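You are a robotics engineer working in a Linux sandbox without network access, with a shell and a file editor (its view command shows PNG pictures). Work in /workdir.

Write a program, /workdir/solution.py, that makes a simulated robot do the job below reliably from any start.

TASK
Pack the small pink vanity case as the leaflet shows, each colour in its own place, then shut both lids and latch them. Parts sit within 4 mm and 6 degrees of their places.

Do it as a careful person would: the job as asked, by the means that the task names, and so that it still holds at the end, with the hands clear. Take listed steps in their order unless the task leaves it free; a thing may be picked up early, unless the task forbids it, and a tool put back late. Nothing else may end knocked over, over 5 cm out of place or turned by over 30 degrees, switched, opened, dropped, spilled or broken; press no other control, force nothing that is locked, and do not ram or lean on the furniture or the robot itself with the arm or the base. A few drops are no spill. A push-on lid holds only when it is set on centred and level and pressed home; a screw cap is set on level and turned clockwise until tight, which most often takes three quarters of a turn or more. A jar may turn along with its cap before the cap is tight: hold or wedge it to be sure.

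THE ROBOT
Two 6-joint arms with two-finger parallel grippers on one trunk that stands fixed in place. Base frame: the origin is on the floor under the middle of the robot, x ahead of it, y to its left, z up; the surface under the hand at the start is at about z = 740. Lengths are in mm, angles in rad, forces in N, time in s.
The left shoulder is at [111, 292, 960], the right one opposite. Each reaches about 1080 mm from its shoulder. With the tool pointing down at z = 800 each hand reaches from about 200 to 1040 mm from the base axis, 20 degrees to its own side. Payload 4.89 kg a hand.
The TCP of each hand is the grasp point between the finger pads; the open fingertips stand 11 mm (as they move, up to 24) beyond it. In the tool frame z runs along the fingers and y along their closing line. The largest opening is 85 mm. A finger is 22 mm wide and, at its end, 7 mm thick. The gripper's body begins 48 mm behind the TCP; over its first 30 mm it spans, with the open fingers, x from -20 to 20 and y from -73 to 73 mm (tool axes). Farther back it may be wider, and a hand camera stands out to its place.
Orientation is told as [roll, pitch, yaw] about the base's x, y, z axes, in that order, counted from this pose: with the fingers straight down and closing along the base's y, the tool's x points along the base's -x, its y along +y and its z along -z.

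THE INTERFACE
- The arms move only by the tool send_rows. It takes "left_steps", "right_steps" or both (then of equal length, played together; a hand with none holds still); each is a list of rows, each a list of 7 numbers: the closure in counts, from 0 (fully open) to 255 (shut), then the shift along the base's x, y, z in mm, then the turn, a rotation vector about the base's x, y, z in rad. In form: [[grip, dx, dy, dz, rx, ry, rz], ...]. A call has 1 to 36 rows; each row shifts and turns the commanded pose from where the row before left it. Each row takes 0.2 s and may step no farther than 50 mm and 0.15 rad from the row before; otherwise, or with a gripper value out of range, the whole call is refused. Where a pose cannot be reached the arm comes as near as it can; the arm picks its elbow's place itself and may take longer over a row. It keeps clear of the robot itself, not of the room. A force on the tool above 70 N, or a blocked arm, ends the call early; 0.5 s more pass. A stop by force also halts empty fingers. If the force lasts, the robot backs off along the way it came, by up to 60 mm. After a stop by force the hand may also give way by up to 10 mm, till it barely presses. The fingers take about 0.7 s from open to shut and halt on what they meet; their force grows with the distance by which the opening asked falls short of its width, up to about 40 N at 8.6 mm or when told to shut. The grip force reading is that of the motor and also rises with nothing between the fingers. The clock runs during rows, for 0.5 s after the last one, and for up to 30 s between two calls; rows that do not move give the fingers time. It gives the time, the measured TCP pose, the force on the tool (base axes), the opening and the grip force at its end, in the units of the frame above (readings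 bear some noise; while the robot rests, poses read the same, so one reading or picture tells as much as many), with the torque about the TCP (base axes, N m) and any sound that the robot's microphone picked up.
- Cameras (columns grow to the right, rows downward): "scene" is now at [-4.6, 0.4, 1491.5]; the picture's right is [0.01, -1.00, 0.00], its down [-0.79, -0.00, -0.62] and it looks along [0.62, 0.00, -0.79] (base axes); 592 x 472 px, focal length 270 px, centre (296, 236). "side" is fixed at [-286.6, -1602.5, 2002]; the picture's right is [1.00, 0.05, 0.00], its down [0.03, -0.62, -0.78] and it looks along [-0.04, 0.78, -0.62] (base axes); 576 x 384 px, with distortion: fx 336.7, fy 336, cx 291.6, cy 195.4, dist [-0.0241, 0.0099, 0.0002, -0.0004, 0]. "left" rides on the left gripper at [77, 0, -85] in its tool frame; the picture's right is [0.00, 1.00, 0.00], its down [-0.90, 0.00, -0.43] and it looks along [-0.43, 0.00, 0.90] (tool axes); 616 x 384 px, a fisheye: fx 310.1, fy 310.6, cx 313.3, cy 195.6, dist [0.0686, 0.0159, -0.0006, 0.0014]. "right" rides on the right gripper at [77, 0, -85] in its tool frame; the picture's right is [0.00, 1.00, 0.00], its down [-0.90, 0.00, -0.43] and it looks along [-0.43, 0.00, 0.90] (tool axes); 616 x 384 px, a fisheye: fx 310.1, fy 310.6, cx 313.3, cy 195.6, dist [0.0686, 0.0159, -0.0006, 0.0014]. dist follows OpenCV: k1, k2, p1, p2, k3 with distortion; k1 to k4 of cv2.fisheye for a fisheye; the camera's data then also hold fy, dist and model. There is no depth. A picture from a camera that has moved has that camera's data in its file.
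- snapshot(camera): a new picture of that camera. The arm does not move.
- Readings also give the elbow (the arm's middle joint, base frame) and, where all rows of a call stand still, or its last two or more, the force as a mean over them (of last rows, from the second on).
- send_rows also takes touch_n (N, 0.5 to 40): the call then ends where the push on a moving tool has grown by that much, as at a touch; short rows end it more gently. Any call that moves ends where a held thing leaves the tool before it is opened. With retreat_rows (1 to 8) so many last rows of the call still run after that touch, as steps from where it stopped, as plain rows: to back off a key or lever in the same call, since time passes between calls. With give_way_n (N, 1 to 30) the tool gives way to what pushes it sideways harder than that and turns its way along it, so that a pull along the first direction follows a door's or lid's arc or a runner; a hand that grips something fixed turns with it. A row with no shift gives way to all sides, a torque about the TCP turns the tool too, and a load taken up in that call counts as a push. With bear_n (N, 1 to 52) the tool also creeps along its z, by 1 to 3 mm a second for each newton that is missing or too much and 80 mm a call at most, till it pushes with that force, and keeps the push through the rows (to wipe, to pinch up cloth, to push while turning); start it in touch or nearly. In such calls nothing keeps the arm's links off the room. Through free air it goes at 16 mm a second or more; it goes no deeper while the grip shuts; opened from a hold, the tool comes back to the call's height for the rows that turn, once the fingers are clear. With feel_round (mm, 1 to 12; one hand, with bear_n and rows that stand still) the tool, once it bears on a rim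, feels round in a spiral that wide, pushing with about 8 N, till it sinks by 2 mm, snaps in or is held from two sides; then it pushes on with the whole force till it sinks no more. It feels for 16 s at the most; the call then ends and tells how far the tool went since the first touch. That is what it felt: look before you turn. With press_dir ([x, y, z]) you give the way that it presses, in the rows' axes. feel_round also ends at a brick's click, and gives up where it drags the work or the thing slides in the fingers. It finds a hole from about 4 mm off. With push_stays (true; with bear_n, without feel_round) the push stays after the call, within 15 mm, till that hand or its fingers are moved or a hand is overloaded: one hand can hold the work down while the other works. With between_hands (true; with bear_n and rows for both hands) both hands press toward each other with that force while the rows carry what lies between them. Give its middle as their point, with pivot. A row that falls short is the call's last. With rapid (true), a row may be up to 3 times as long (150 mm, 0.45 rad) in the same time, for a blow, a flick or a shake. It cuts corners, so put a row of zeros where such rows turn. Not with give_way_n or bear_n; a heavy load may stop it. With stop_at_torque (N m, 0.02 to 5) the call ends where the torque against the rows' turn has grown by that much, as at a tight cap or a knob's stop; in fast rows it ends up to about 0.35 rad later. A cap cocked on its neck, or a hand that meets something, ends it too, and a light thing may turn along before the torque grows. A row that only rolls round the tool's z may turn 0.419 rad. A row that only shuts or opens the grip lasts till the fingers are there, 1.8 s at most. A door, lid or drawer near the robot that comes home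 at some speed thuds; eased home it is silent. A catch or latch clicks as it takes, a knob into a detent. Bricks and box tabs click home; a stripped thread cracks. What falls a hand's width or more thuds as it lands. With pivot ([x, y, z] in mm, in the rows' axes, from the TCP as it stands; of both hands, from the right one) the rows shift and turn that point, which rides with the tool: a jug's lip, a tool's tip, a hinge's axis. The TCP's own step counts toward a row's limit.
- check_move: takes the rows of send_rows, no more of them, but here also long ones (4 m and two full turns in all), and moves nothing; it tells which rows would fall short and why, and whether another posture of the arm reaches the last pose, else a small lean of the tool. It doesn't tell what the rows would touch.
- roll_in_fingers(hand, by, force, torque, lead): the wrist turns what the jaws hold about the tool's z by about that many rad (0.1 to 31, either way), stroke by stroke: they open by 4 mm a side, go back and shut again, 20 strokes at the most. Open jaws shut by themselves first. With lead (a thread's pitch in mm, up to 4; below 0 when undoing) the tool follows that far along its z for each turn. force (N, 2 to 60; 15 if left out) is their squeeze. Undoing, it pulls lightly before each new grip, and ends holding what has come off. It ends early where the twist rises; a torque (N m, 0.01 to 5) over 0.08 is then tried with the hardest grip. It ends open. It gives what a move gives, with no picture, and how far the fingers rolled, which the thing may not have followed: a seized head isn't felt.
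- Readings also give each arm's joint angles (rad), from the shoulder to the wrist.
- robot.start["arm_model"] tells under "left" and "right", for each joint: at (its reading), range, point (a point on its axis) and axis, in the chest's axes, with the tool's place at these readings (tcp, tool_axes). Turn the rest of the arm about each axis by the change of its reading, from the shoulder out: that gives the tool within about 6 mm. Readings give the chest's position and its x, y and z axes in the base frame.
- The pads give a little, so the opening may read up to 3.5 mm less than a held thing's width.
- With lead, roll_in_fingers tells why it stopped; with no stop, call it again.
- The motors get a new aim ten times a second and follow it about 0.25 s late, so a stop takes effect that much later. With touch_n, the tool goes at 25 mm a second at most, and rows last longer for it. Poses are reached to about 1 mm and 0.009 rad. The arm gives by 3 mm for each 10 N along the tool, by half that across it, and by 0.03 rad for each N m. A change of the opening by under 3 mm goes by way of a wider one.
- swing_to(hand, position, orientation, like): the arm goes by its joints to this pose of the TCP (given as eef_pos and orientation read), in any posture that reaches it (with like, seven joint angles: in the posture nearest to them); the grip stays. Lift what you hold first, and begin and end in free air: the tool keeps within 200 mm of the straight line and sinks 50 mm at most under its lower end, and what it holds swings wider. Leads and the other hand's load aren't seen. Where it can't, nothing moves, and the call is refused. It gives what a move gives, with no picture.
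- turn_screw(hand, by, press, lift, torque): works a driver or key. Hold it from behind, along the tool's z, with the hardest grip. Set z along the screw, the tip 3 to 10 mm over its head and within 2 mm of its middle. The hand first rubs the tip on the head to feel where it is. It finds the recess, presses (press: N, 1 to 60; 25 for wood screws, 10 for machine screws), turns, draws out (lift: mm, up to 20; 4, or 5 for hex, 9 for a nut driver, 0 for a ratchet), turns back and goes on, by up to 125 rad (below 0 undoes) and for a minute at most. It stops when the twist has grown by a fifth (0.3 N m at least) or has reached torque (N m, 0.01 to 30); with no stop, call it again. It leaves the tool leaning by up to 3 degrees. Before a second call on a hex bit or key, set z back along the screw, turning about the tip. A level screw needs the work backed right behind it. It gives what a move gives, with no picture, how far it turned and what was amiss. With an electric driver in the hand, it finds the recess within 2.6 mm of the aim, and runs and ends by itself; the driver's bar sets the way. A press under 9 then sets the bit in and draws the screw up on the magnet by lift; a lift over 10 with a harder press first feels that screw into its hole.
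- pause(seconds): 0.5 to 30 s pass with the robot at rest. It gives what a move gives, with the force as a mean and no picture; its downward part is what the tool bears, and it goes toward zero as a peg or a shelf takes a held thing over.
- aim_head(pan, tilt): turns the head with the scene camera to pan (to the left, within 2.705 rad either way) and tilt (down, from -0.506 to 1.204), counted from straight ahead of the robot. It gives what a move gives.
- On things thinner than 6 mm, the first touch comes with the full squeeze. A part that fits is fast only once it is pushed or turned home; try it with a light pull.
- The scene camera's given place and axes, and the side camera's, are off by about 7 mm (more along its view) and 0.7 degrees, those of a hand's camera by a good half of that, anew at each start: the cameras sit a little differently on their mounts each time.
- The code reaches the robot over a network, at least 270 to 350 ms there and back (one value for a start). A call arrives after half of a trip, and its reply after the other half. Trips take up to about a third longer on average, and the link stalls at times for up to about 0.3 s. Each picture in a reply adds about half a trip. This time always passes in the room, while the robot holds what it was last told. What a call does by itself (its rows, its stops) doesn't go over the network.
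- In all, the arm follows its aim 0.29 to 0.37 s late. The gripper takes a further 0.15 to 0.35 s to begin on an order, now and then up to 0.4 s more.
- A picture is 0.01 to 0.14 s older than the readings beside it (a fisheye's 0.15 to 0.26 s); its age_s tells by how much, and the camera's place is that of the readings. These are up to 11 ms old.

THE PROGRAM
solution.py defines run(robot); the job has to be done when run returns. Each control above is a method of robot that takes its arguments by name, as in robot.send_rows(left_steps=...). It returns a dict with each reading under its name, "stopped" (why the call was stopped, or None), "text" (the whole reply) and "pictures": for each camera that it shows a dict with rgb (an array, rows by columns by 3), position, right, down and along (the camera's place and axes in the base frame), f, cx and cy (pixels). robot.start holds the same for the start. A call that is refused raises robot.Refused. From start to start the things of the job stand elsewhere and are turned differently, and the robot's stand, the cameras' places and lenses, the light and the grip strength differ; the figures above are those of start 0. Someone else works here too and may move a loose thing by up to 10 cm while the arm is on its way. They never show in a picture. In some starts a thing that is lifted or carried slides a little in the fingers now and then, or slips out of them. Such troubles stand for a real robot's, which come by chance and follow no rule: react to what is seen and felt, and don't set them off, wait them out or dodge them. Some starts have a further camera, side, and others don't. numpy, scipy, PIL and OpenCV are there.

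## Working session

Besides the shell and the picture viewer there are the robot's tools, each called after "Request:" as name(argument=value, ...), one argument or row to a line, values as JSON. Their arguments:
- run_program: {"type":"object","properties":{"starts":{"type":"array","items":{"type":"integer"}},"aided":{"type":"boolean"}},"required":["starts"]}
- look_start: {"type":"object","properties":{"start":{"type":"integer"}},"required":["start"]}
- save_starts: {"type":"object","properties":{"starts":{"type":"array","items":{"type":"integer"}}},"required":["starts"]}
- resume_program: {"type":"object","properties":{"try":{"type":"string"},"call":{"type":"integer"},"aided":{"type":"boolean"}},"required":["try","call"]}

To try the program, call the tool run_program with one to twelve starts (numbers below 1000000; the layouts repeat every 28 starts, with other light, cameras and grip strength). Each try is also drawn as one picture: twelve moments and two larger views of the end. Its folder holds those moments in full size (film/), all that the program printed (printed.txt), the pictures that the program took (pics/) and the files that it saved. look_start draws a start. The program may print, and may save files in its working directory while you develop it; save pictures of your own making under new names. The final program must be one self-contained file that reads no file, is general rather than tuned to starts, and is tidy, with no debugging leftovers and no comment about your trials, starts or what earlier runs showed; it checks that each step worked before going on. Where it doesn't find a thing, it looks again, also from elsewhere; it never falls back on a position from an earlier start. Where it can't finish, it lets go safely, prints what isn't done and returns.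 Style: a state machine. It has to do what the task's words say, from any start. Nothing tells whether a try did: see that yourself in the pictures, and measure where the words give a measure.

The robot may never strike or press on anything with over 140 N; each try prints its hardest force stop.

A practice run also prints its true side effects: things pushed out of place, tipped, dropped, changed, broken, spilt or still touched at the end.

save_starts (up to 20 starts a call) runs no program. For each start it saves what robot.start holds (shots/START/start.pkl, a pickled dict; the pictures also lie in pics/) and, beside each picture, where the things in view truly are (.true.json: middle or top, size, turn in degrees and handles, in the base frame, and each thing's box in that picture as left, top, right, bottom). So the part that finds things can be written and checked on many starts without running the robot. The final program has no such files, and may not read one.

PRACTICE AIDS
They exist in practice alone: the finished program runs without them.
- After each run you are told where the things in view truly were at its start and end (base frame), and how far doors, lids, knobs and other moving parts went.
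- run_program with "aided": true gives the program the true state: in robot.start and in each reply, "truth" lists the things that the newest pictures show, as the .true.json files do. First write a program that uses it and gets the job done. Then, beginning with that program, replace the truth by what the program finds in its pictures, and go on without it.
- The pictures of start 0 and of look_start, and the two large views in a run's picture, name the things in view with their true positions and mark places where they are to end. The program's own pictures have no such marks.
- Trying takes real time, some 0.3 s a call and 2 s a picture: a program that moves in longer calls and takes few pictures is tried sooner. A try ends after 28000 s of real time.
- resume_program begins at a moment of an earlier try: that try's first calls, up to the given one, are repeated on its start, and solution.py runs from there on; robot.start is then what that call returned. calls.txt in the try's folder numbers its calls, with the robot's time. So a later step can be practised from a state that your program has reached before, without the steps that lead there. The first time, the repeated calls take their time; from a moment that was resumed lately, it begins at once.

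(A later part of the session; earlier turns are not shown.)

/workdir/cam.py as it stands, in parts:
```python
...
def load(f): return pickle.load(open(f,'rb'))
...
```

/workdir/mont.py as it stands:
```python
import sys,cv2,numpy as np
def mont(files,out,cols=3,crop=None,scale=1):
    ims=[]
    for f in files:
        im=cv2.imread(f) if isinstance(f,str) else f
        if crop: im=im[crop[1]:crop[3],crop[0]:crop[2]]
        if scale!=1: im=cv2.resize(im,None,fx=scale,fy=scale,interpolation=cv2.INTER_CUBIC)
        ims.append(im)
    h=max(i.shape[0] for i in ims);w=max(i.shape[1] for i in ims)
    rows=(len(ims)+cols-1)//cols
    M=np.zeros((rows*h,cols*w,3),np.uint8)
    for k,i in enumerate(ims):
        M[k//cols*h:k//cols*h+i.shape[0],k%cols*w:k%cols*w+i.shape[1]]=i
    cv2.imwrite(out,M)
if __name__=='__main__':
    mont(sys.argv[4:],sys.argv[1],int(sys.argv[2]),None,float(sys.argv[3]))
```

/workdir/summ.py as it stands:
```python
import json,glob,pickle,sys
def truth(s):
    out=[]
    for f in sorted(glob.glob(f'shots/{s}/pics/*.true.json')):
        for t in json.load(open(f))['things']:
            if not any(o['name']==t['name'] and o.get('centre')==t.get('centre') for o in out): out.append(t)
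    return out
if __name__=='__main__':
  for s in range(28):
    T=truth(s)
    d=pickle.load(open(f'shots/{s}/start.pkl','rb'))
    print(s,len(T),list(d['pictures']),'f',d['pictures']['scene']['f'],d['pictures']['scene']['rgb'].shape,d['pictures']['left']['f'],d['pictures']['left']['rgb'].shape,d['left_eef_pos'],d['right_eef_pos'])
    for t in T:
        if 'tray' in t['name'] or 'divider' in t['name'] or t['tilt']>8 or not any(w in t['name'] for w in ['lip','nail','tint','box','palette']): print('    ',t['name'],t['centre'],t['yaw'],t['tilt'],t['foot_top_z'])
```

View /workdir/v/a.png

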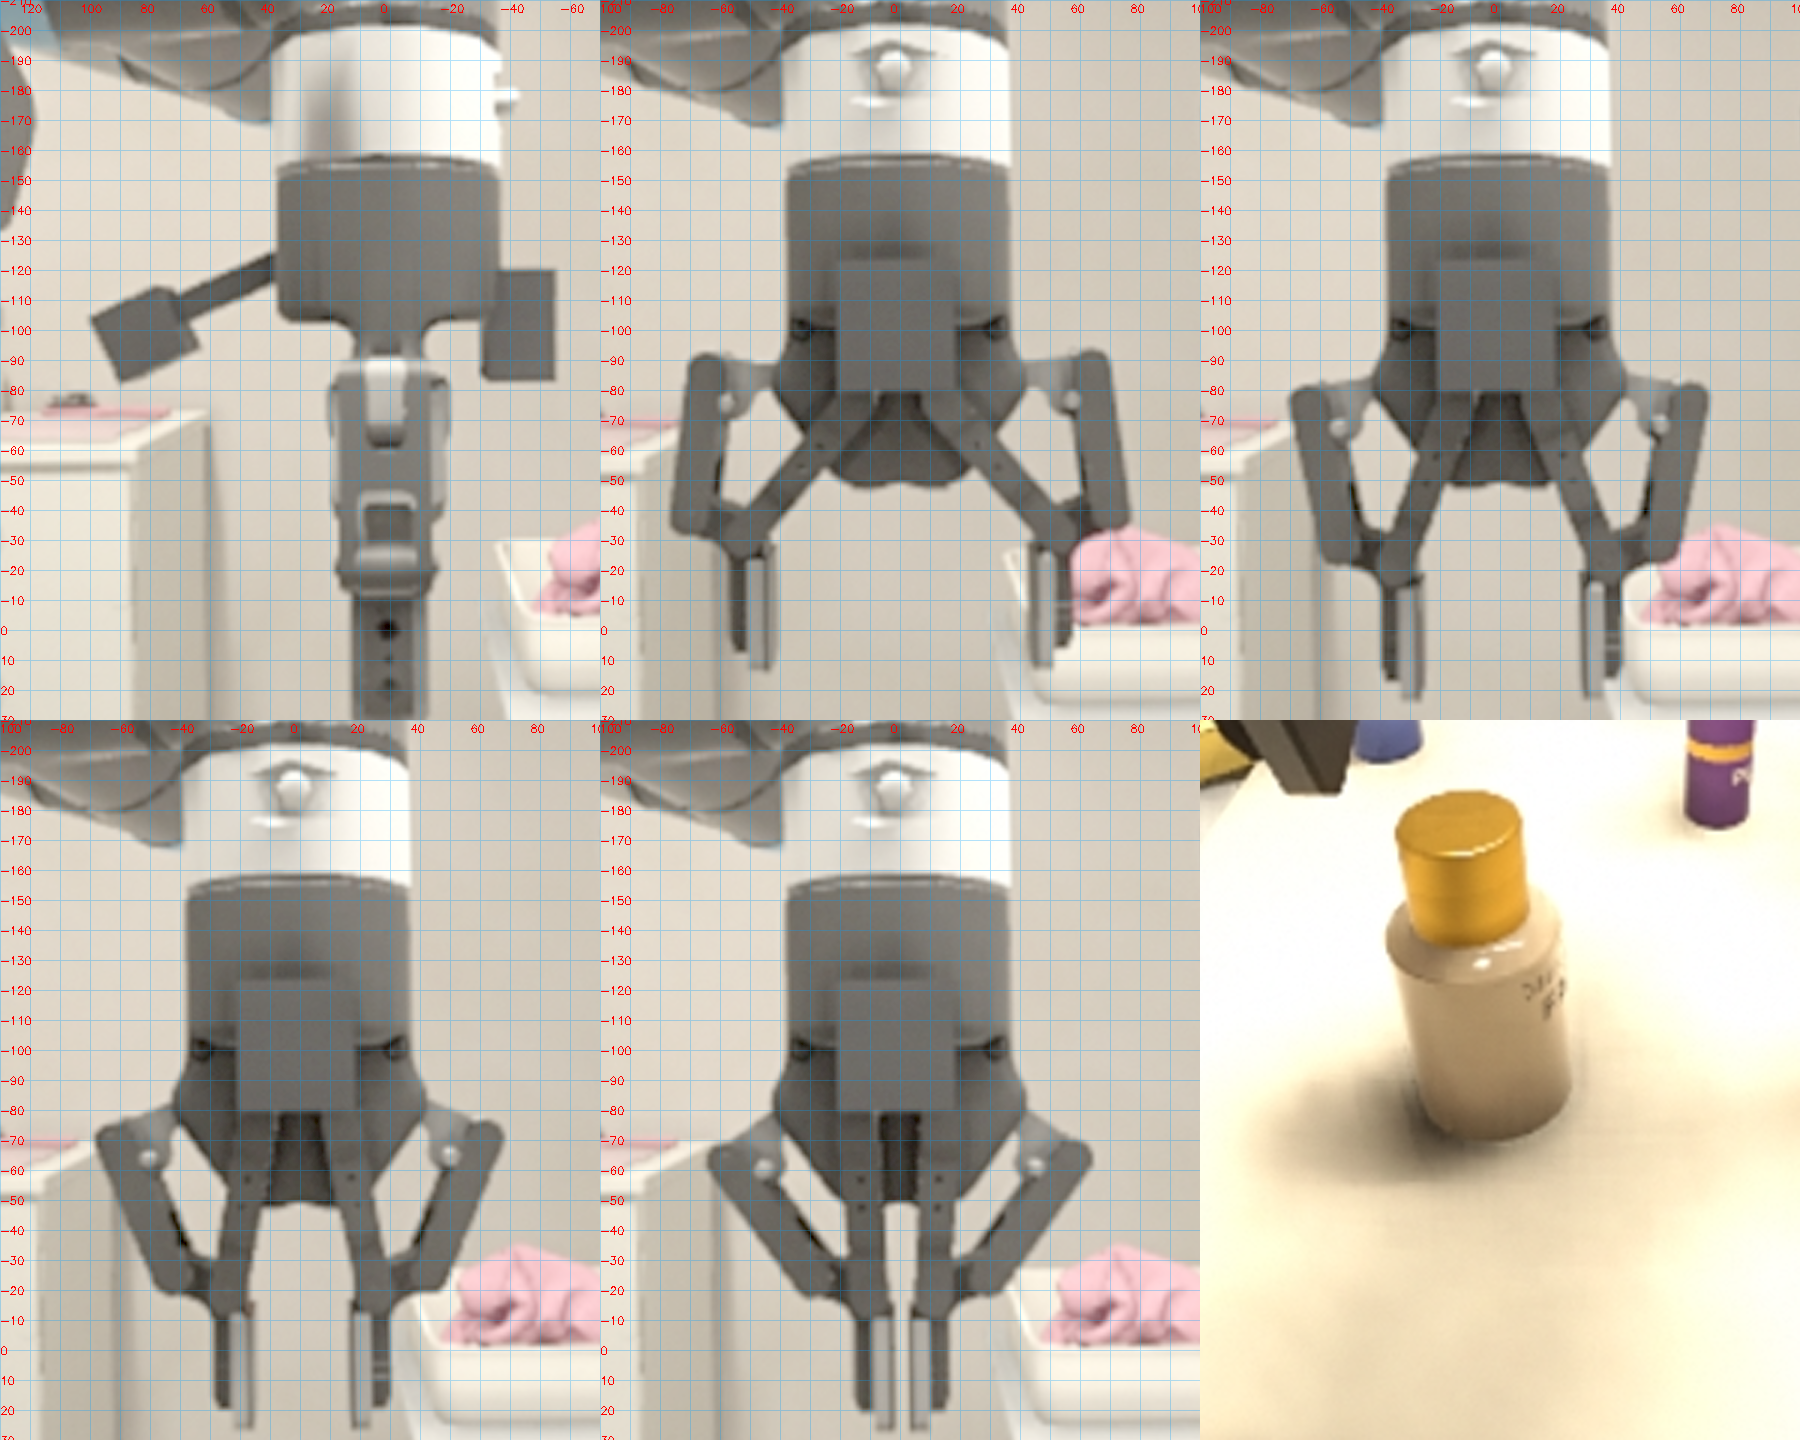

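```bash
cd /workdir; cat > t5.py <<'E'
from summ import truth
import numpy as np,cv2
from mont import mont
ims=[];allp=[]
for s in range(28):
    T=truth(s); d=min([t['centre'] for t in T if 'divider' in t['name']]); c=np.array([d[0]-113,d[1]+322])
    im=np.full((330,480,3),255,np.uint8)
    P=lambda p:(int((640-p[1])*.4),int((400-p[0])*.45*.9))
    def rect(ce,a,b,yaw,col):
        u=np.array([np.cos(yaw),np.sin(yaw)]);v=np.array([-u[1],u[0]])
        cv2.polylines(im,[np.array([P(ce+u*a*i/2+v*b*j/2) for i,j in((1,1),(1,-1),(-1,-1),(-1,1))])],True,col)
    rect(np.zeros(2),250,190,0,(0,0,0));rect(np.zeros(2),250,374,0,(160,160,160))
    for t in T:
        p=np.array(t['centre'][:2])-c;y=np.radians(t['yaw'])
        if t['size'][0]==t['size'][1]:
            allp.append([*p,0])
            if t['tilt']>45: rect(p,72,t['size'][0],y,(0,0,255))
            else: cv2.circle(im,P(p),int(t['size'][0]*.2),(255,0,0) if t['centre'][2]>780 else (200,150,0),-1)
        else:
            rect(p,t['size'][0],t['size'][1],y,(0,140,0) if t['tilt']<3 else (0,160,255))
            if t['size'][0]==52: allp.append([*p,1])
    cv2.putText(im,f'{s} {c}',(300,20),0,.5,(0,0,0));cv2.rectangle(im,(0,0),(479,329),(0,0,0));ims.append(im)
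mont(ims,'v/a.png',4)
A=np.array(allp)
for k in (0,1): print(A[A[:,2]==k].min(0),A[A[:,2]==k].max(0))
B=A[(abs(A[:,0])<150)];print(B[np.argsort(B[:,1])][:14].tolist())
B=A[(A[:,1]<180)];print(B.tolist())
E
python3 t5.py
```

```text
[-201.  -47.    0.] [313. 564.   0.]
[-163.  154.    1.] [329. 540.   1.]
[[-147.0, 134.0, 0.0], [-143.0, 142.0, 0.0], [145.0, 143.0, 0.0], [-146.0, 160.0, 0.0], [5.0, 205.0, 0.0], [-22.0, 207.0, 0.0], [97.0, 207.0, 0.0], [86.0, 209.0, 0.0], [-95.0, 209.0, 0.0], [3.0, 209.0, 0.0], [-89.0, 213.0, 0.0], [32.0, 213.0, 0.0], [-99.0, 216.0, 0.0], [-68.0, 219.0, 1.0]]
[[-187.0, 75.0, 0.0], [-189.0, 102.0, 0.0], [-153.0, 61.0, 0.0], [-159.0, 174.0, 0.0], [-161.0, 156.0, 0.0], [164.0, 163.0, 0.0], [-158.0, -47.0, 0.0], [-159.0, 142.0, 0.0], [-167.0, 40.0, 0.0], [-164.0, -14.0, 0.0], [-191.0, -11.0, 0.0], [-152.0, 133.0, 0.0], [-143.0, 142.0, 0.0], [-147.0, 134.0, 0.0], [-168.0, 17.0, 0.0], [-158.0, 142.0, 0.0], [158.0, 111.0, 0.0], [-154.0, 154.0, 1.0], [-161.0, 95.0, 0.0], [-168.0, 67.0, 0.0], [-201.0, 124.0, 0.0], [-189.0, 56.0, 0.0], [-150.0, 162.0, 1.0], [-152.0, 37.0, 0.0], [-146.0, 160.0, 0.0], [152.0, 148.0, 0.0], [-156.0, 161.0, 0.0], [145.0, 143.0, 0.0]]
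```

View /workdir/v/a.png

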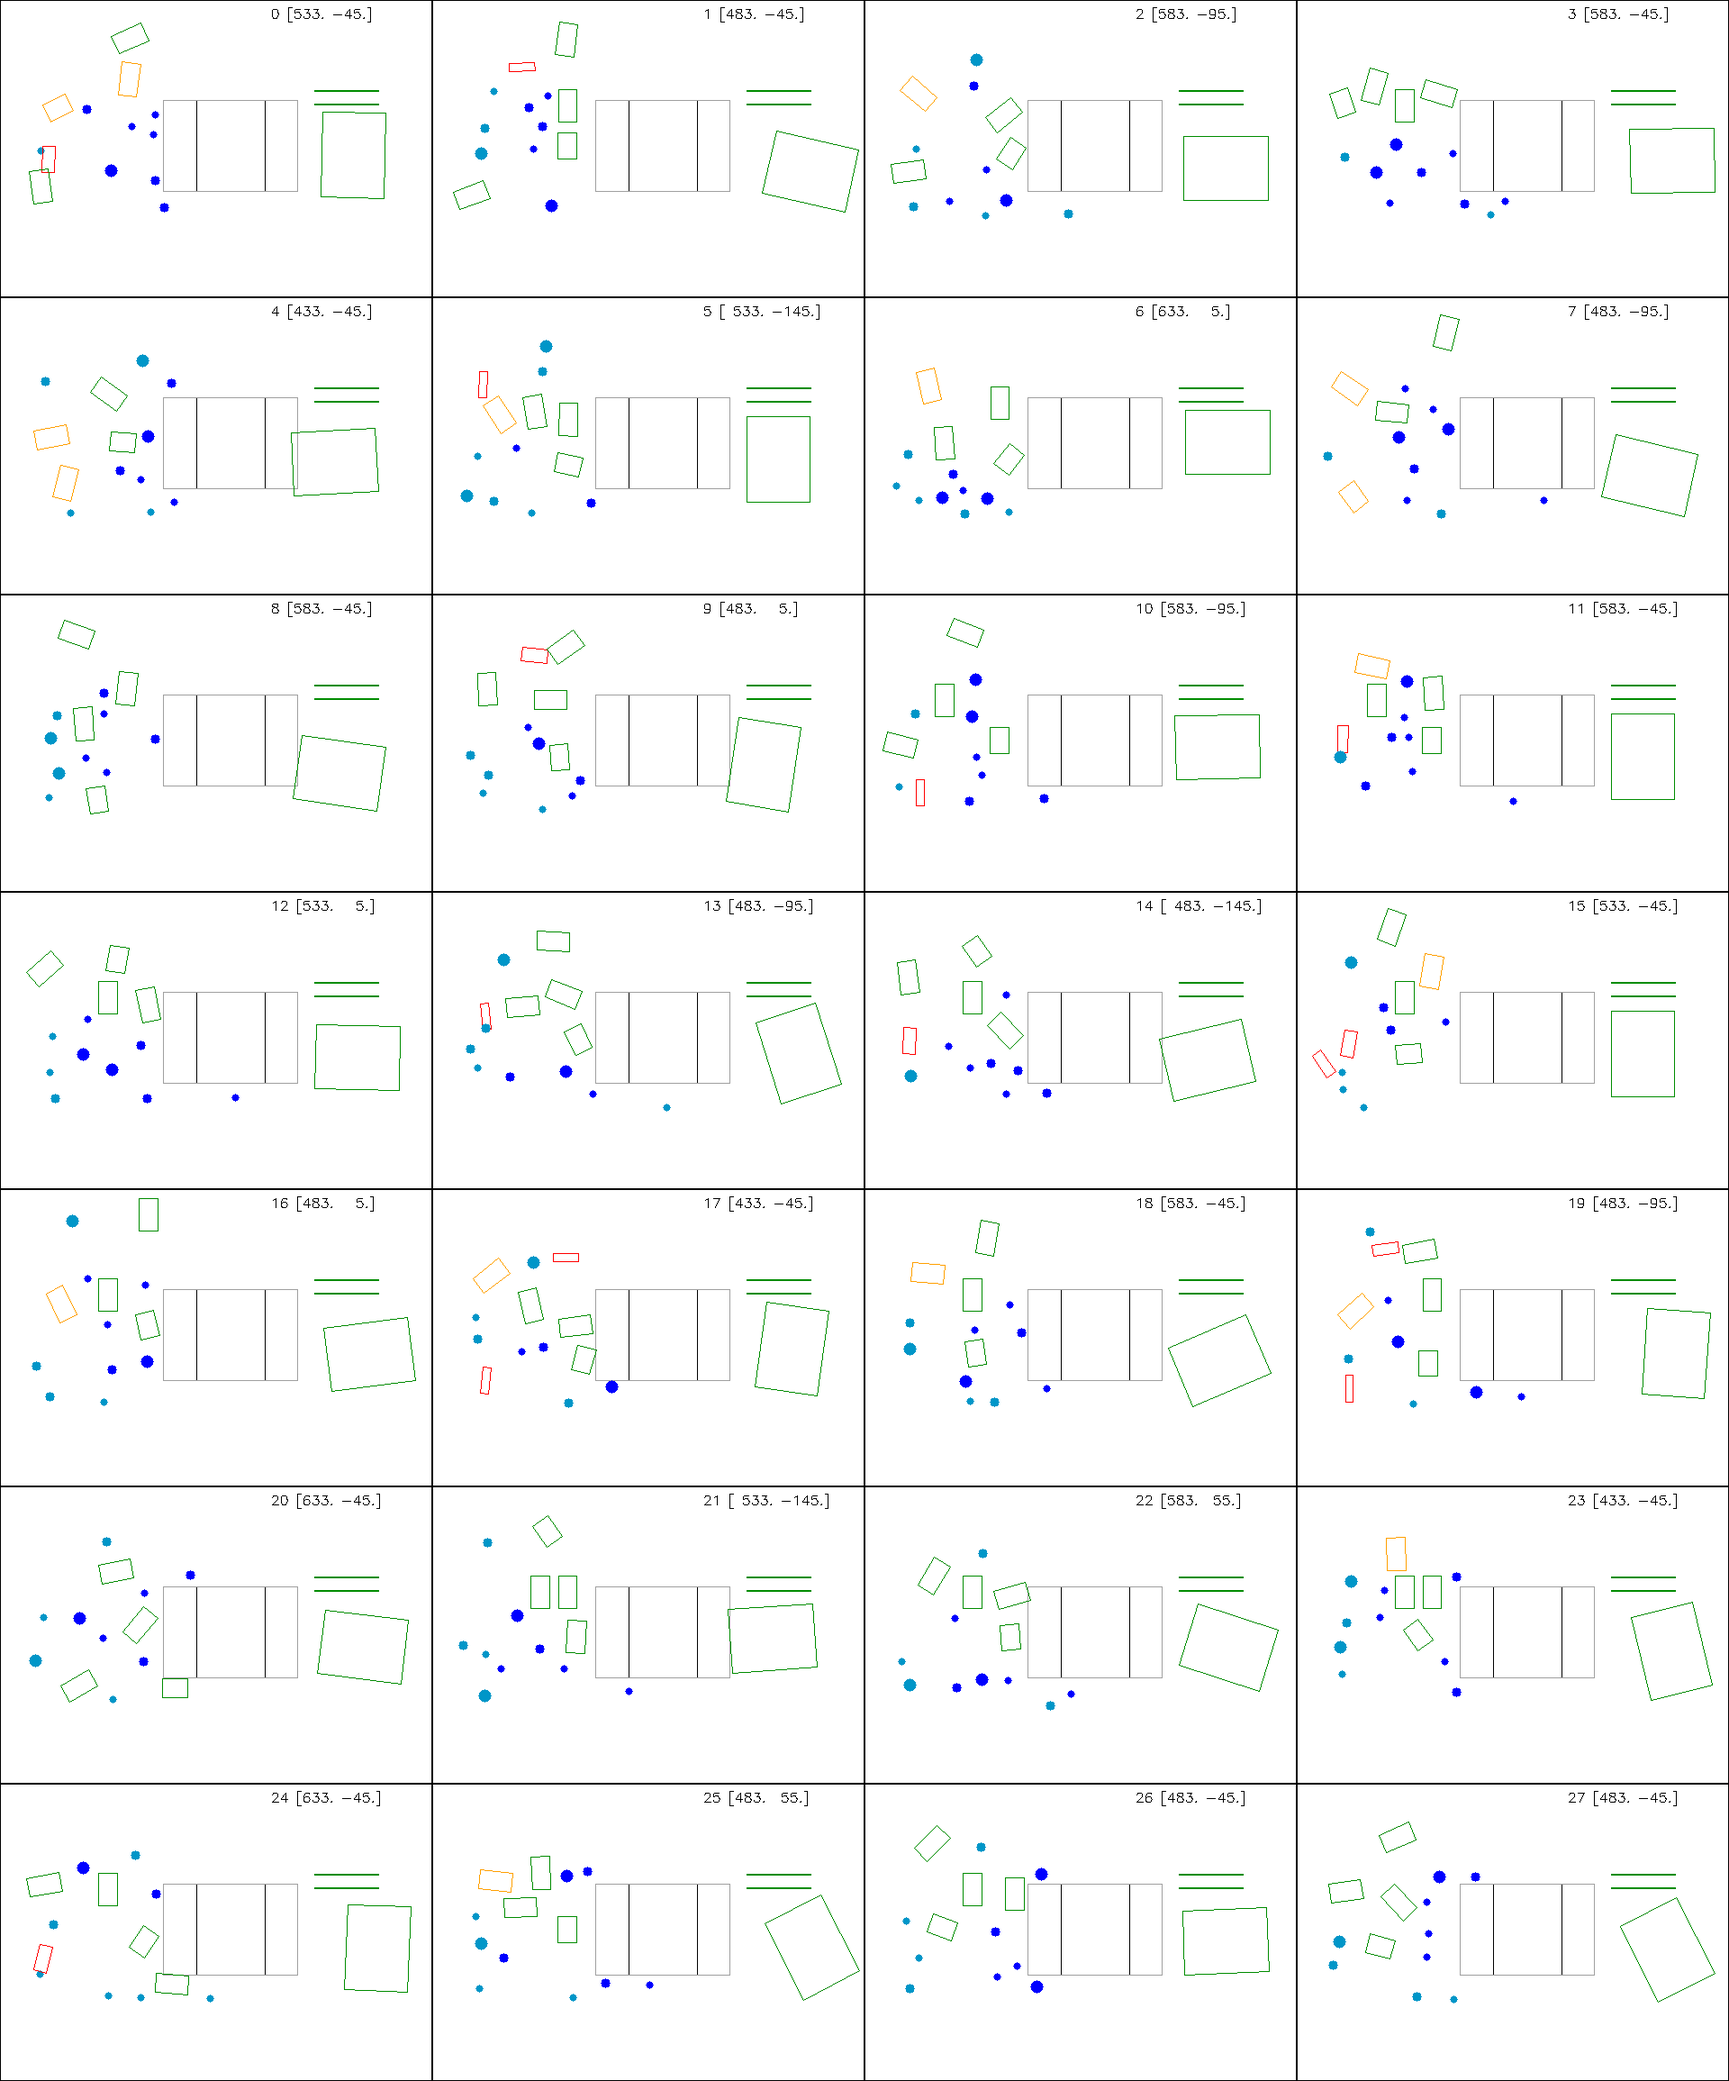

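```bash
cd /workdir; cat > lib1.py <<'E'
import numpy as np, cv2, pickle, math
from scipy.spatial.transform import Rotation as Rot
np.set_printoptions(precision=2,suppress=True,linewidth=150)
R0=np.diag([-1.,1.,-1.])
def rv(v): return Rot.from_rotvec(v).as_matrix()
def ori(roll=0,pitch=0,yaw=0): return Rot.from_euler('xyz',[roll,pitch,yaw]).as_matrix()@R0
CAMP=np.array([77.,0,-85]); CAMA=math.atan2(0.4318,0.902)
def campose(C,look,yaw=0):
    R=ori(0,-(look-CAMA),yaw)
    return np.array(C,float)-R@CAMP,R
def lookat(T,dist,look,yaw):
    a=np.array([math.sin(look)*math.cos(yaw),math.sin(look)*math.sin(yaw),-math.cos(look)])
    return campose(np.array(T,float)-dist*a,look,yaw)
class Arm:
    def __init__(s,robot,h):
        s.r=robot;s.h=h;s.last=robot.start;s.p,s.R=s.pose();s.g=int(np.clip((85-s.last[h+'_opening'])*3,0,255))
        if s.last[h+'_finger_force']>5: s.g=255
    def pose(s): return np.array(s.last[s.h+'_eef_pos'],float), ori(*s.last[s.h+'_orientation'])
    @property
    def F(s): return np.array(s.last[s.h+'_ft_force'])
    def show(s,tag):
        p,R=s.pose(); print(tag,'t',s.last['t'],'p',p,'e',p-s.p,1000*Rot.from_matrix(R@s.R.T).as_rotvec(),'F',s.F,'M',s.last[s.h+'_moment'],'w',s.last[s.h+'_opening'],s.last[s.h+'_finger_force'],(s.last['stopped'] or '')[:70],[l for l in s.last['text'].split('\n') if ':' not in l or 'sound' in l or 'heard' in l])
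    def path(s,poses,step=40,astep=.12,**k):
        rows=[];p0,Ra=s.p,s.R
        for p,R in poses:
            R=Ra if R is None else R
            d=np.array(p,float)-p0; w=Rot.from_matrix(R@Ra.T).as_rotvec()
            n=max(1,math.ceil(np.linalg.norm(d)/step),math.ceil(np.linalg.norm(w)/astep))
            rows+=[[s.g,*map(float,d/n),*map(float,w/n)]]*n; p0,Ra=np.array(p,float),R
        for i in range(0,len(rows),36):
            s.last=s.r.send_rows(**{s.h+'_steps':rows[i:i+36]},**k)
            if s.last['stopped']:
                s.p,s.R=s.pose(); return False
        s.p,s.R=p0,Ra; return True
    def go(s,p,R=None,**k): return s.path([(p,R)],**k)
    def by(s,d,**k): return s.go(s.p+d,**k)
    def trim(s,n=2):
        for i in range(n):
            p,R=s.pose();d=s.p-p;w=Rot.from_matrix(s.R@R.T).as_rotvec()
            if np.linalg.norm(d)<.5 and np.linalg.norm(w)<.004: break
            s.last=s.r.send_rows(**{s.h+'_steps':[[s.g,*map(float,d*.35),*map(float,w*.35)]]*2})
    def grip(s,w):
        s.g=int(np.clip(round((85-w)*3),0,255)); s.last=s.r.send_rows(**{s.h+'_steps':[[s.g,0,0,0,0,0,0]]})
    def snap(s,name,c=None):
        c=c or s.h
        r=s.r.snapshot(camera=c); p=r['pictures'][c]
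        pickle.dump({'pic':p,'truth':r.get('truth'),'pose':{s.h:s.pose()}},open(name+'.pkl','wb'))
        cv2.imwrite(name+'.png',p['rgb'][:,:,::-1]); s.truth=r.get('truth'); return p
    def tr(s,w):
        for t in s.truth or []:
            if w in t['name']: print('   truth',t['name'],t['centre'],t['yaw'],t['tilt'],t['foot_top_z'])
CY=0.0062;CR=rv([0,0,CY]);CP=np.array([533.4,-45.2,0])
def W(*p): return CP+CR@np.array(p,float)
E
cp lib1.py solution.py; cat >> solution.py <<'E'
def run(robot):
    a=Arm(robot,'right');l=Arm(robot,'left')
    Y=ori(0,0,math.pi/2)
    for k,(x,sx) in enumerate([(684,40),(646,-40)]):
        a.go([x,-367,1000],Y);a.snap(f'd{k}');a.grip(18);a.go([x,-367,840]);a.go([x,-367,808],step=6);a.show('at')
        a.grip(0);a.show('grip');a.by([0,0,20],step=6);a.show('lift')
        a.path([([x,-367,1010],Y),(W(sx,0,1010),CR@Y),(W(sx,0,925),None)]);a.go(W(sx,0,910),step=4);a.trim();a.show('hover')
        l.go(*lookat(W(sx,0,870),260,.9,-.5));l.snap(f'e{k}');l.tr('divider')
        a.go(W(sx,0,872),step=3,touch_n=4);a.show('rim');a.trim();a.show('trim')
        a.go(W(sx,0,808),step=3,touch_n=6);a.show('down');l.snap(f'f{k}');l.tr('divider')
        a.grip(12);a.show('open');a.by([0,0,30],step=8);a.go(W(sx,0,1000));l.snap(f'g{k}');l.tr('divider')
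    l.go([450,350,1050],ori())
    a.go([508,-386,1000],ori(0,0,math.radians(89)));a.grip(25)
    a.go([508,-386,830]);a.go([508,-386,785],step=2,touch_n=3);a.show('tab');a.by([0,0,2],step=1);a.grip(0);a.show('grip')
    z=a.p[2]-746
    a.by([0,0,20],step=5);a.show('lift');a.snap('t0');a.tr('tray')
    a.path([([508,-386,1010],None),(W(0,0,1010),CR@Y),(W(0,0,870+z),None)]);a.go(W(0,0,850+z),step=4);a.trim();a.show('hover');a.snap('t1');a.tr('tray')
    a.go(W(0,0,820+z),step=2,touch_n=6);a.show('down');a.snap('t2');a.tr('tray')
    a.grip(20);a.by([0,0,30],step=8);a.go(*lookat(W(0,0,830),280,.1,0));a.snap('t3');a.tr('tray')
E
```

```text
(no output)
```

Request:
run_program(
  starts=[0],
  aided=true,
)

```text
start 0: the program ran to its end; ended at 131 s after 62 calls; force stops 0; side effects: none; picture: runs/009_start0/film.png
truly, at the start (base frame, mm): case divider middle [646.0, -367.0, 776.0], turned -90.0 degrees; case divider middle [684.0, -367.0, 776.0], turned -90.0 degrees; matte lip colour middle [565.0, 168.0, 782.0], turned -179.0 degrees; matte lip colour middle [520.0, 482.0, 776.0], turned 51.0 degrees; matte lip colour middle [585.0, 230.0, 782.0], turned -17.0 degrees; matte lip colour middle [619.0, 164.0, 782.0], turned 158.0 degrees; nail lacquer middle [365.0, 138.0, 782.0], turned 94.0 degrees; nail lacquer middle [438.0, 164.0, 782.0], turned -16.0 degrees; nail lacquer middle [633.0, 353.0, 782.0], turned -172.0 degrees; skin tint middle [465.0, 287.0, 782.0], turned -5.0 degrees; skin tint middle [496.0, 460.0, 758.0], turned 179.0 degrees; small lift-out tray middle [508.0, -386.0, 766.0], turned 89.0 degrees; wispy lash box middle [827.0, 234.0, 750.0], turned -156.0 degrees; cotton pad box middle [715.0, 236.0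, 755.0], turned 83.0 degrees; brow palette middle [421.0, 481.0, 750.0], turned -82.0 degrees; hoop earring box middle [637.0, 434.0, 754.0], turned -153.0 degrees
truly, at the end (base frame, mm): case divider middle [493.0, -44.0, 781.0], turned -90.0 degrees; case divider middle [573.0, -44.0, 781.0], turned -90.0 degrees; matte lip colour middle [565.0, 168.0, 782.0], turned -179.0 degrees; matte lip colour middle [520.0, 482.0, 776.0], turned 51.0 degrees; matte lip colour middle [585.0, 230.0, 782.0], turned -17.0 degrees; matte lip colour middle [619.0, 164.0, 782.0], turned 158.0 degrees; nail lacquer middle [365.0, 138.0, 782.0], turned 94.0 degrees; nail lacquer middle [438.0, 164.0, 782.0], turned -16.0 degrees; nail lacquer middle [633.0, 353.0, 782.0], turned -172.0 degrees; skin tint middle [465.0, 287.0, 782.0], turned -5.0 degrees; skin tint middle [496.0, 460.0, 758.0], turned 179.0 degrees; small lift-out tray middle [472.0, -324.0, 766.0], turned 87.0 degrees; wispy lash box middle [827.0, 234.0, 750.0], turned -156.0 degrees; cotton pad box middle [715.0, 236.0, 755.0], turned 83.0 degrees; brow palette middle [421.0, 481.0, 750.0], turned -82.0 degrees; hoop earring box middle [637.0, 434.0, 754.0], turned -153.0 degrees
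e divider [573.0, -44.0, 781.0] -90.0 0 [751.0, 811.0]
at t 53.4 p [ 646.  -368.9  806.9] e [ 0.  -1.9 -1.1] [-3.99 -4.01  3.21] F [0.3 0.  0.4] M [0.01, -0.01, 0.01] w 17.7 0.0  []
grip t 55.0 p [ 645.6 -368.8  806.8] e [-0.4 -1.8 -1.2] [-4.  -0.   2.2] F [-2.7 -0.7 -0.3] M [-0.03, 0.1, -0.07] w 2.9 34.6  []
lift t 56.9 p [ 645.7 -368.3  827.4] e [-0.3 -1.3 -0.6] [-3.99 -4.01  3.21] F [-0.5  0.7  0. ] M [0.0, -0.02, -0.01] w 2.9 34.9  []
hover t 65.1 p [500.1 -49.7 945.8] e [ 6.7  -4.25 35.8 ] [36.92 70.56 19.32] F [ 20.7 -16.1  27.7] M [1.1, 2.85, 0.73] w 2.9 34.9  []
   truth case divider [494.0, -45.0, 902.0] -89.0 0 [872.0, 932.0]
   truth case divider [573.0, -44.0, 781.0] -90.0 0 [751.0, 811.0]
rim t 71.1 p [493.3 -47.6 893.6] e [-0.1  -2.15 21.6 ] [-3.   -0.02  2.  ] F [-0.5 -0.1  0.1] M [0.01, 0.0, -0.02] w 2.9 34.0  []
trim t 74.0 p [493.6 -46.1 873.9] e [ 0.2  -0.65  1.9 ] [-5.02  1.96  4.  ] F [-0.8 -1.6  0.4] M [0.02, -0.01, 0.03] w 2.9 35.0  []
down t 79.7 p [493.2 -46.1 812. ] e [0. 0. 0.] [0. 0. 0.] F [-0.4 -0.3  0.2] M [-0.16, -0.05, -0.1] w 3.1 34.6 stopped in row 22 (right hand): the force on the tool changed by as mu []
   truth case divider [493.0, -44.0, 781.0] -90.0 0 [751.0, 811.0]
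   truth case divider [573.0, -44.0, 781.0] -90.0 0 [751.0, 811.0]
open t 81.9 p [494.4 -45.  811.8] e [ 1.2  1.1 -0.2] [2.   0.01 0.  ] F [ 1.1 -1.2 -1.4] M [0.0, 0.0, 0.0] w 12.3 0.2  []
   truth case divider [493.0, -44.0, 781.0] -90.0 0 [751.0, 811.0]
   truth case divider [573.0, -44.0, 781.0] -90.0 0 [751.0, 811.0]
tab t 101.5 p [ 508.4 -384.8  783.9] e [ 0.4  1.2 -1.1] [ 2.97 -2.05  4.65] F [ 0.5 -0.2  0.1] M [0.01, -0.02, -0.01] w 24.8 0.1  []
grip t 104.8 p [ 508.4 -384.6  786.2] e [ 0.4  1.4 -0.8] [ 2.97 -2.05  4.65] F [ 0.1 -0.5  0.3] M [-0.03, 0.01, 0.0] w 0.1 32.6  []
lift t 106.8 p [ 507.8 -384.3  805.6] e [-0.2  1.7 -1.4] [ 2.97 -2.05  4.65] F [-0.5 -0.4 -0.1] M [-0.03, -0.01, 0.01] w 0.1 32.0  []
   truth small lift-out tray [472.0, -324.0, 766.0] 87.0 0 [746.0, 786.0]
hover t 117.2 p [533.7 -44.4 890.9] e [ 0.3  0.8 -0.1] [ 1.01 -1.99 -1.  ] F [ 0.1 -1.  -0.8] M [0.02, 0.03, 0.03] w 0.1 32.4  []
   truth small lift-out tray [472.0, -324.0, 766.0] 87.0 0 [746.0, 786.0]
down t 121.8 p [533.8 -45.5 859.4] e [ 0.4 -0.3 -1.6] [ 1.01 -1.99 -1.  ] F [-0.9  0.5  0.3] M [0.0, 0.0, 0.02] w 0.1 31.6  []
   truth small lift-out tray [472.0, -324.0, 766.0] 87.0 0 [746.0, 786.0]
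   truth small lift-out tray [472.0, -324.0, 766.0] 87.0 0 [746.0, 786.0]
```

```bash
cd /workdir; cat $(ls -d runs/*|tail -1)/printed.txt | head -20
```

```text
at t 10.7 p [ 683.1 -367.2  808.3] e [-0.9 -0.2  0.3] [2.   4.   2.21] F [ 0.3 -0.9  0. ] M [-0.01, -0.03, 0.07] w 17.9 0.0  []
grip t 12.5 p [ 683.1 -367.1  808.2] e [-0.9 -0.1  0.2] [2.   2.   2.21] F [0.  0.4 0.3] M [0.03, 0.02, 0.0] w 2.7 34.5  []
lift t 14.3 p [ 684.2 -366.4  828.1] e [0.2 0.6 0.1] [2.   2.   2.21] F [0.8 0.3 0.1] M [0.03, 0.03, 0.0] w 2.7 34.2  []
hover t 23.7 p [574.  -45.6 911. ] e [ 0.6  -0.65  1.  ] [ 2.06 -6.98  5.  ] F [-0.5  0.   0.1] M [-0.01, -0.01, -0.03] w 2.7 34.5  []
   truth case divider [646.0, -367.0, 776.0] -90.0 2 [746.0, 806.0]
   truth case divider [574.0, -46.0, 879.0] -89.0 0 [849.0, 909.0]
rim t 29.8 p [573.6 -46.6 904. ] e [0. 0. 0.] [0. 0. 0.] F [ 1.3  1.6 -1.2] M [0.13, 0.01, -0.03] w 2.7 34.2 stopped in row 5 (right hand): the force on the tool changed by as muc []
trim t 29.8 p [573.6 -46.6 904. ] e [0. 0. 0.] [0. 0. 0.] F [ 1.3  1.6 -1.2] M [0.13, 0.01, -0.03] w 2.7 34.2 stopped in row 5 (right hand): the force on the tool changed by as muc []
down t 37.7 p [573.3 -44.2 813.2] e [0. 0. 0.] [0. 0. 0.] F [-0.4 -0.4  0. ] M [0.2, 0.01, -0.14] w 3.5 34.5 stopped in row 33 (right hand): the force on the tool changed by as mu []
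   truth case divider [646.0, -367.0, 776.0] -90.0 2 [746.0, 806.0]
   truth case divider [573.0, -44.0, 781.0] -90.0 0 [751.0, 811.0]
open t 39.9 p [573.3 -44.1 813.3] e [0.  0.1 0.1] [-2.   -0.01  0.  ] F [0.6 0.4 0.6] M [0.0, 0.01, 0.0] w 11.9 0.0  []
   truth case divider [646.0, -367.0, 776.0] -90.0 2 [746.0, 806.0]
   truth case divider [573.0, -44.0, 781.0] -90.0 0 [751.0, 811.0]
at t 53.4 p [ 646.  -368.9  806.9] e [ 0.  -1.9 -1.1] [-3.99 -4.01  3.21] F [0.3 0.  0.4] M [0.01, -0.01, 0.01] w 17.7 0.0  []
grip t 55.0 p [ 645.6 -368.8  806.8] e [-0.4 -1.8 -1.2] [-4.  -0.   2.2] F [-2.7 -0.7 -0.3] M [-0.03, 0.1, -0.07] w 2.9 34.6  []
lift t 56.9 p [ 645.7 -368.3  827.4] e [-0.3 -1.3 -0.6] [-3.99 -4.01  3.21] F [-0.5  0.7  0. ] M [0.0, -0.02, -0.01] w 2.9 34.9  []
hover t 65.1 p [500.1 -49.7 945.8] e [ 6.7  -4.25 35.8 ] [36.92 70.56 19.32] F [ 20.7 -16.1  27.7] M [1.1, 2.85, 0.73] w 2.9 34.9  []
   truth case divider [494.0, -45.0, 902.0] -89.0 0 [872.0, 932.0]
   truth case divider [573.0, -44.0, 781.0] -90.0 0 [751.0, 811.0]
```

```bash
cd /workdir; python3 -c "
from cam import *
from mont import mont
for n in 'd0 e0 f0 g0 d1 e1 f1 g1 t0'.split():
    print(n,[(t['centre'],t['yaw']) for t in load(f'runs/009_start0/{n}.pkl')['truth'] if 'tray' in t['name']])
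"; cat runs/009_start0/calls.txt | tr '\n' ';'
```

```text
d0 [([508.0, -386.0, 766.0], 89.0)]
e0 [([508.0, -386.0, 766.0], 89.0)]
f0 [([508.0, -386.0, 766.0], 89.0)]
g0 [([508.0, -386.0, 766.0], 89.0)]
d1 [([508.0, -386.0, 766.0], 89.0)]
e1 [([508.0, -386.0, 766.0], 89.0)]
f1 [([508.0, -386.0, 766.0], 89.0)]
g1 [([508.0, -386.0, 766.0], 89.0)]
t0 [([472.0, -324.0, 766.0], 87.0)]
1 3.7 s send_rows;2 4.1 s snapshot;3 6.5 s send_rows;4 8.4 s send_rows;5 10.7 s send_rows;6 12.5 s send_rows;7 14.3 s send_rows;8 18.8 s send_rows;9 20.7 s send_rows;10 22.2 s send_rows;11 23.7 s send_rows;12 27.4 s send_rows;13 27.8 s snapshot;14 29.8 s send_rows;15 37.7 s send_rows;16 38.1 s snapshot;17 39.9 s send_rows;18 41.8 s send_rows;19 43.7 s send_rows;20 44.0 s snapshot;21 47.1 s send_rows;22 47.4 s snapshot;23 49.3 s send_rows;24 51.1 s send_rows;25 53.4 s send_rows;26 55.0 s send_rows;27 56.9 s send_rows;28 61.3 s send_rows;29 62.6 s send_rows;30 63.8 s send_rows;31 65.1 s send_rows;32 66.8 s send_rows;33 67.2 s snapshot;34 71.1 s send_rows;35 72.6 s send_rows;36 74.0 s send_rows;37 79.7 s send_rows;38 80.1 s snapshot;39 81.9 s send_rows;40 83.8 s send_rows;41 85.7 s send_rows;42 86.1 s snapshot;43 89.2 s send_rows;44 92.1 s send_rows;45 93.8 s send_rows;46 95.8 s send_rows;47 101.5 s send_rows;48 103.0 s send_rows;49 104.8 s send_rows;50 106.8 s send_rows;51 107.3 s snapshot;52 112.2 s send_rows;53 114.3 s send_rows;54 115.7 s send_rows;55 117.2 s send_rows;56 117.6 s snapshot;57 121.8 s send_rows;58 122.2 s snapshot;59 124.2 s send_rows;60 126.1 s send_rows;61 130.0 s send_rows;62 130.4 s snapshot;
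```

View /workdir/runs/009_start0/film.png

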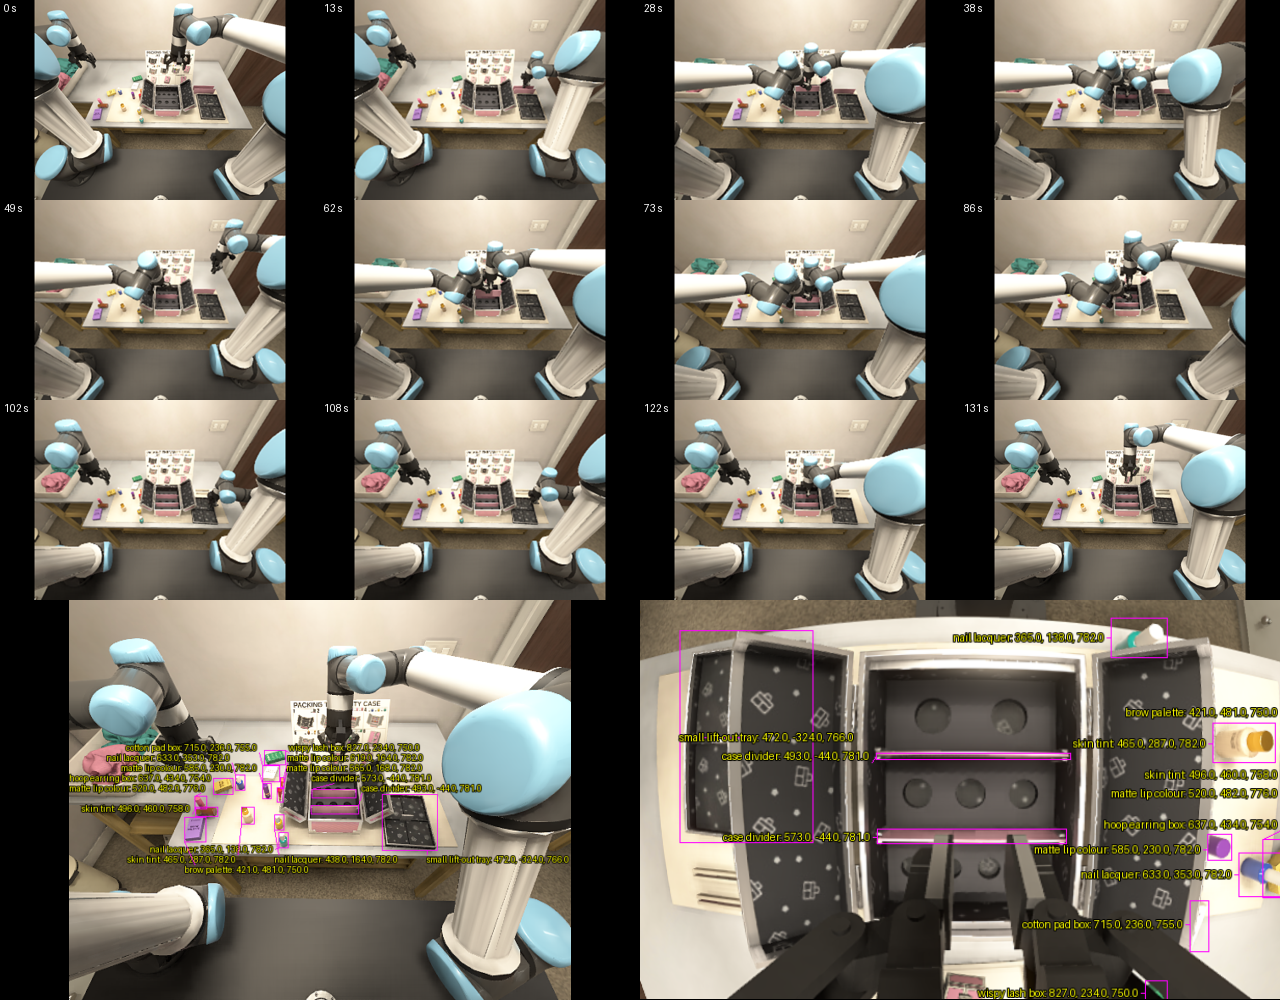

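```bash
cd /workdir; cp lib1.py solution.py; cat >> solution.py <<'E'
def lidpt(s,ang,r,h):
    # r along the lid from the hinge, h above its rim plane
    return W(0,s*(97-r*math.cos(ang)+h*math.sin(ang)),843+r*math.sin(ang)+h*math.cos(ang))
def run(robot):
    a=Arm(robot,'right');l=Arm(robot,'left')
    a.go(*lookat(W(0,0,870),330,1.15,.25))
    l.grip(0)
    def pose(ang,h=30):
        t=np.clip(ang-math.radians(75),0,1.0)   # lean outwards
        R=CR@rv([-t,0,0])@ori(0,0,math.pi/2)
        n=lidpt(1,ang,0,1)-lidpt(1,ang,0,0)
        off=11*abs(n@R[:,0])
        return lidpt(1,ang,80,h+off)-24*R[:,2],R
    p,R=pose(math.radians(135),42)
    l.go(p+[0,60,120],R);l.go(p+[0,40,10]);l.go(p,step=10);l.show('pre')
    for k,d in enumerate([125,110,95,80,70,60,45,30,15,5]):
        l.go(*pose(math.radians(d)),step=5,astep=.05);l.show(d);a.snap(f'a{k}')
    l.go(pose(0,27)[0],step=2,touch_n=5);l.show('home');a.snap('a10')
    l.by([0,0,120]);l.go([450,350,1050],ori())
E
```

```text
(no output)
```

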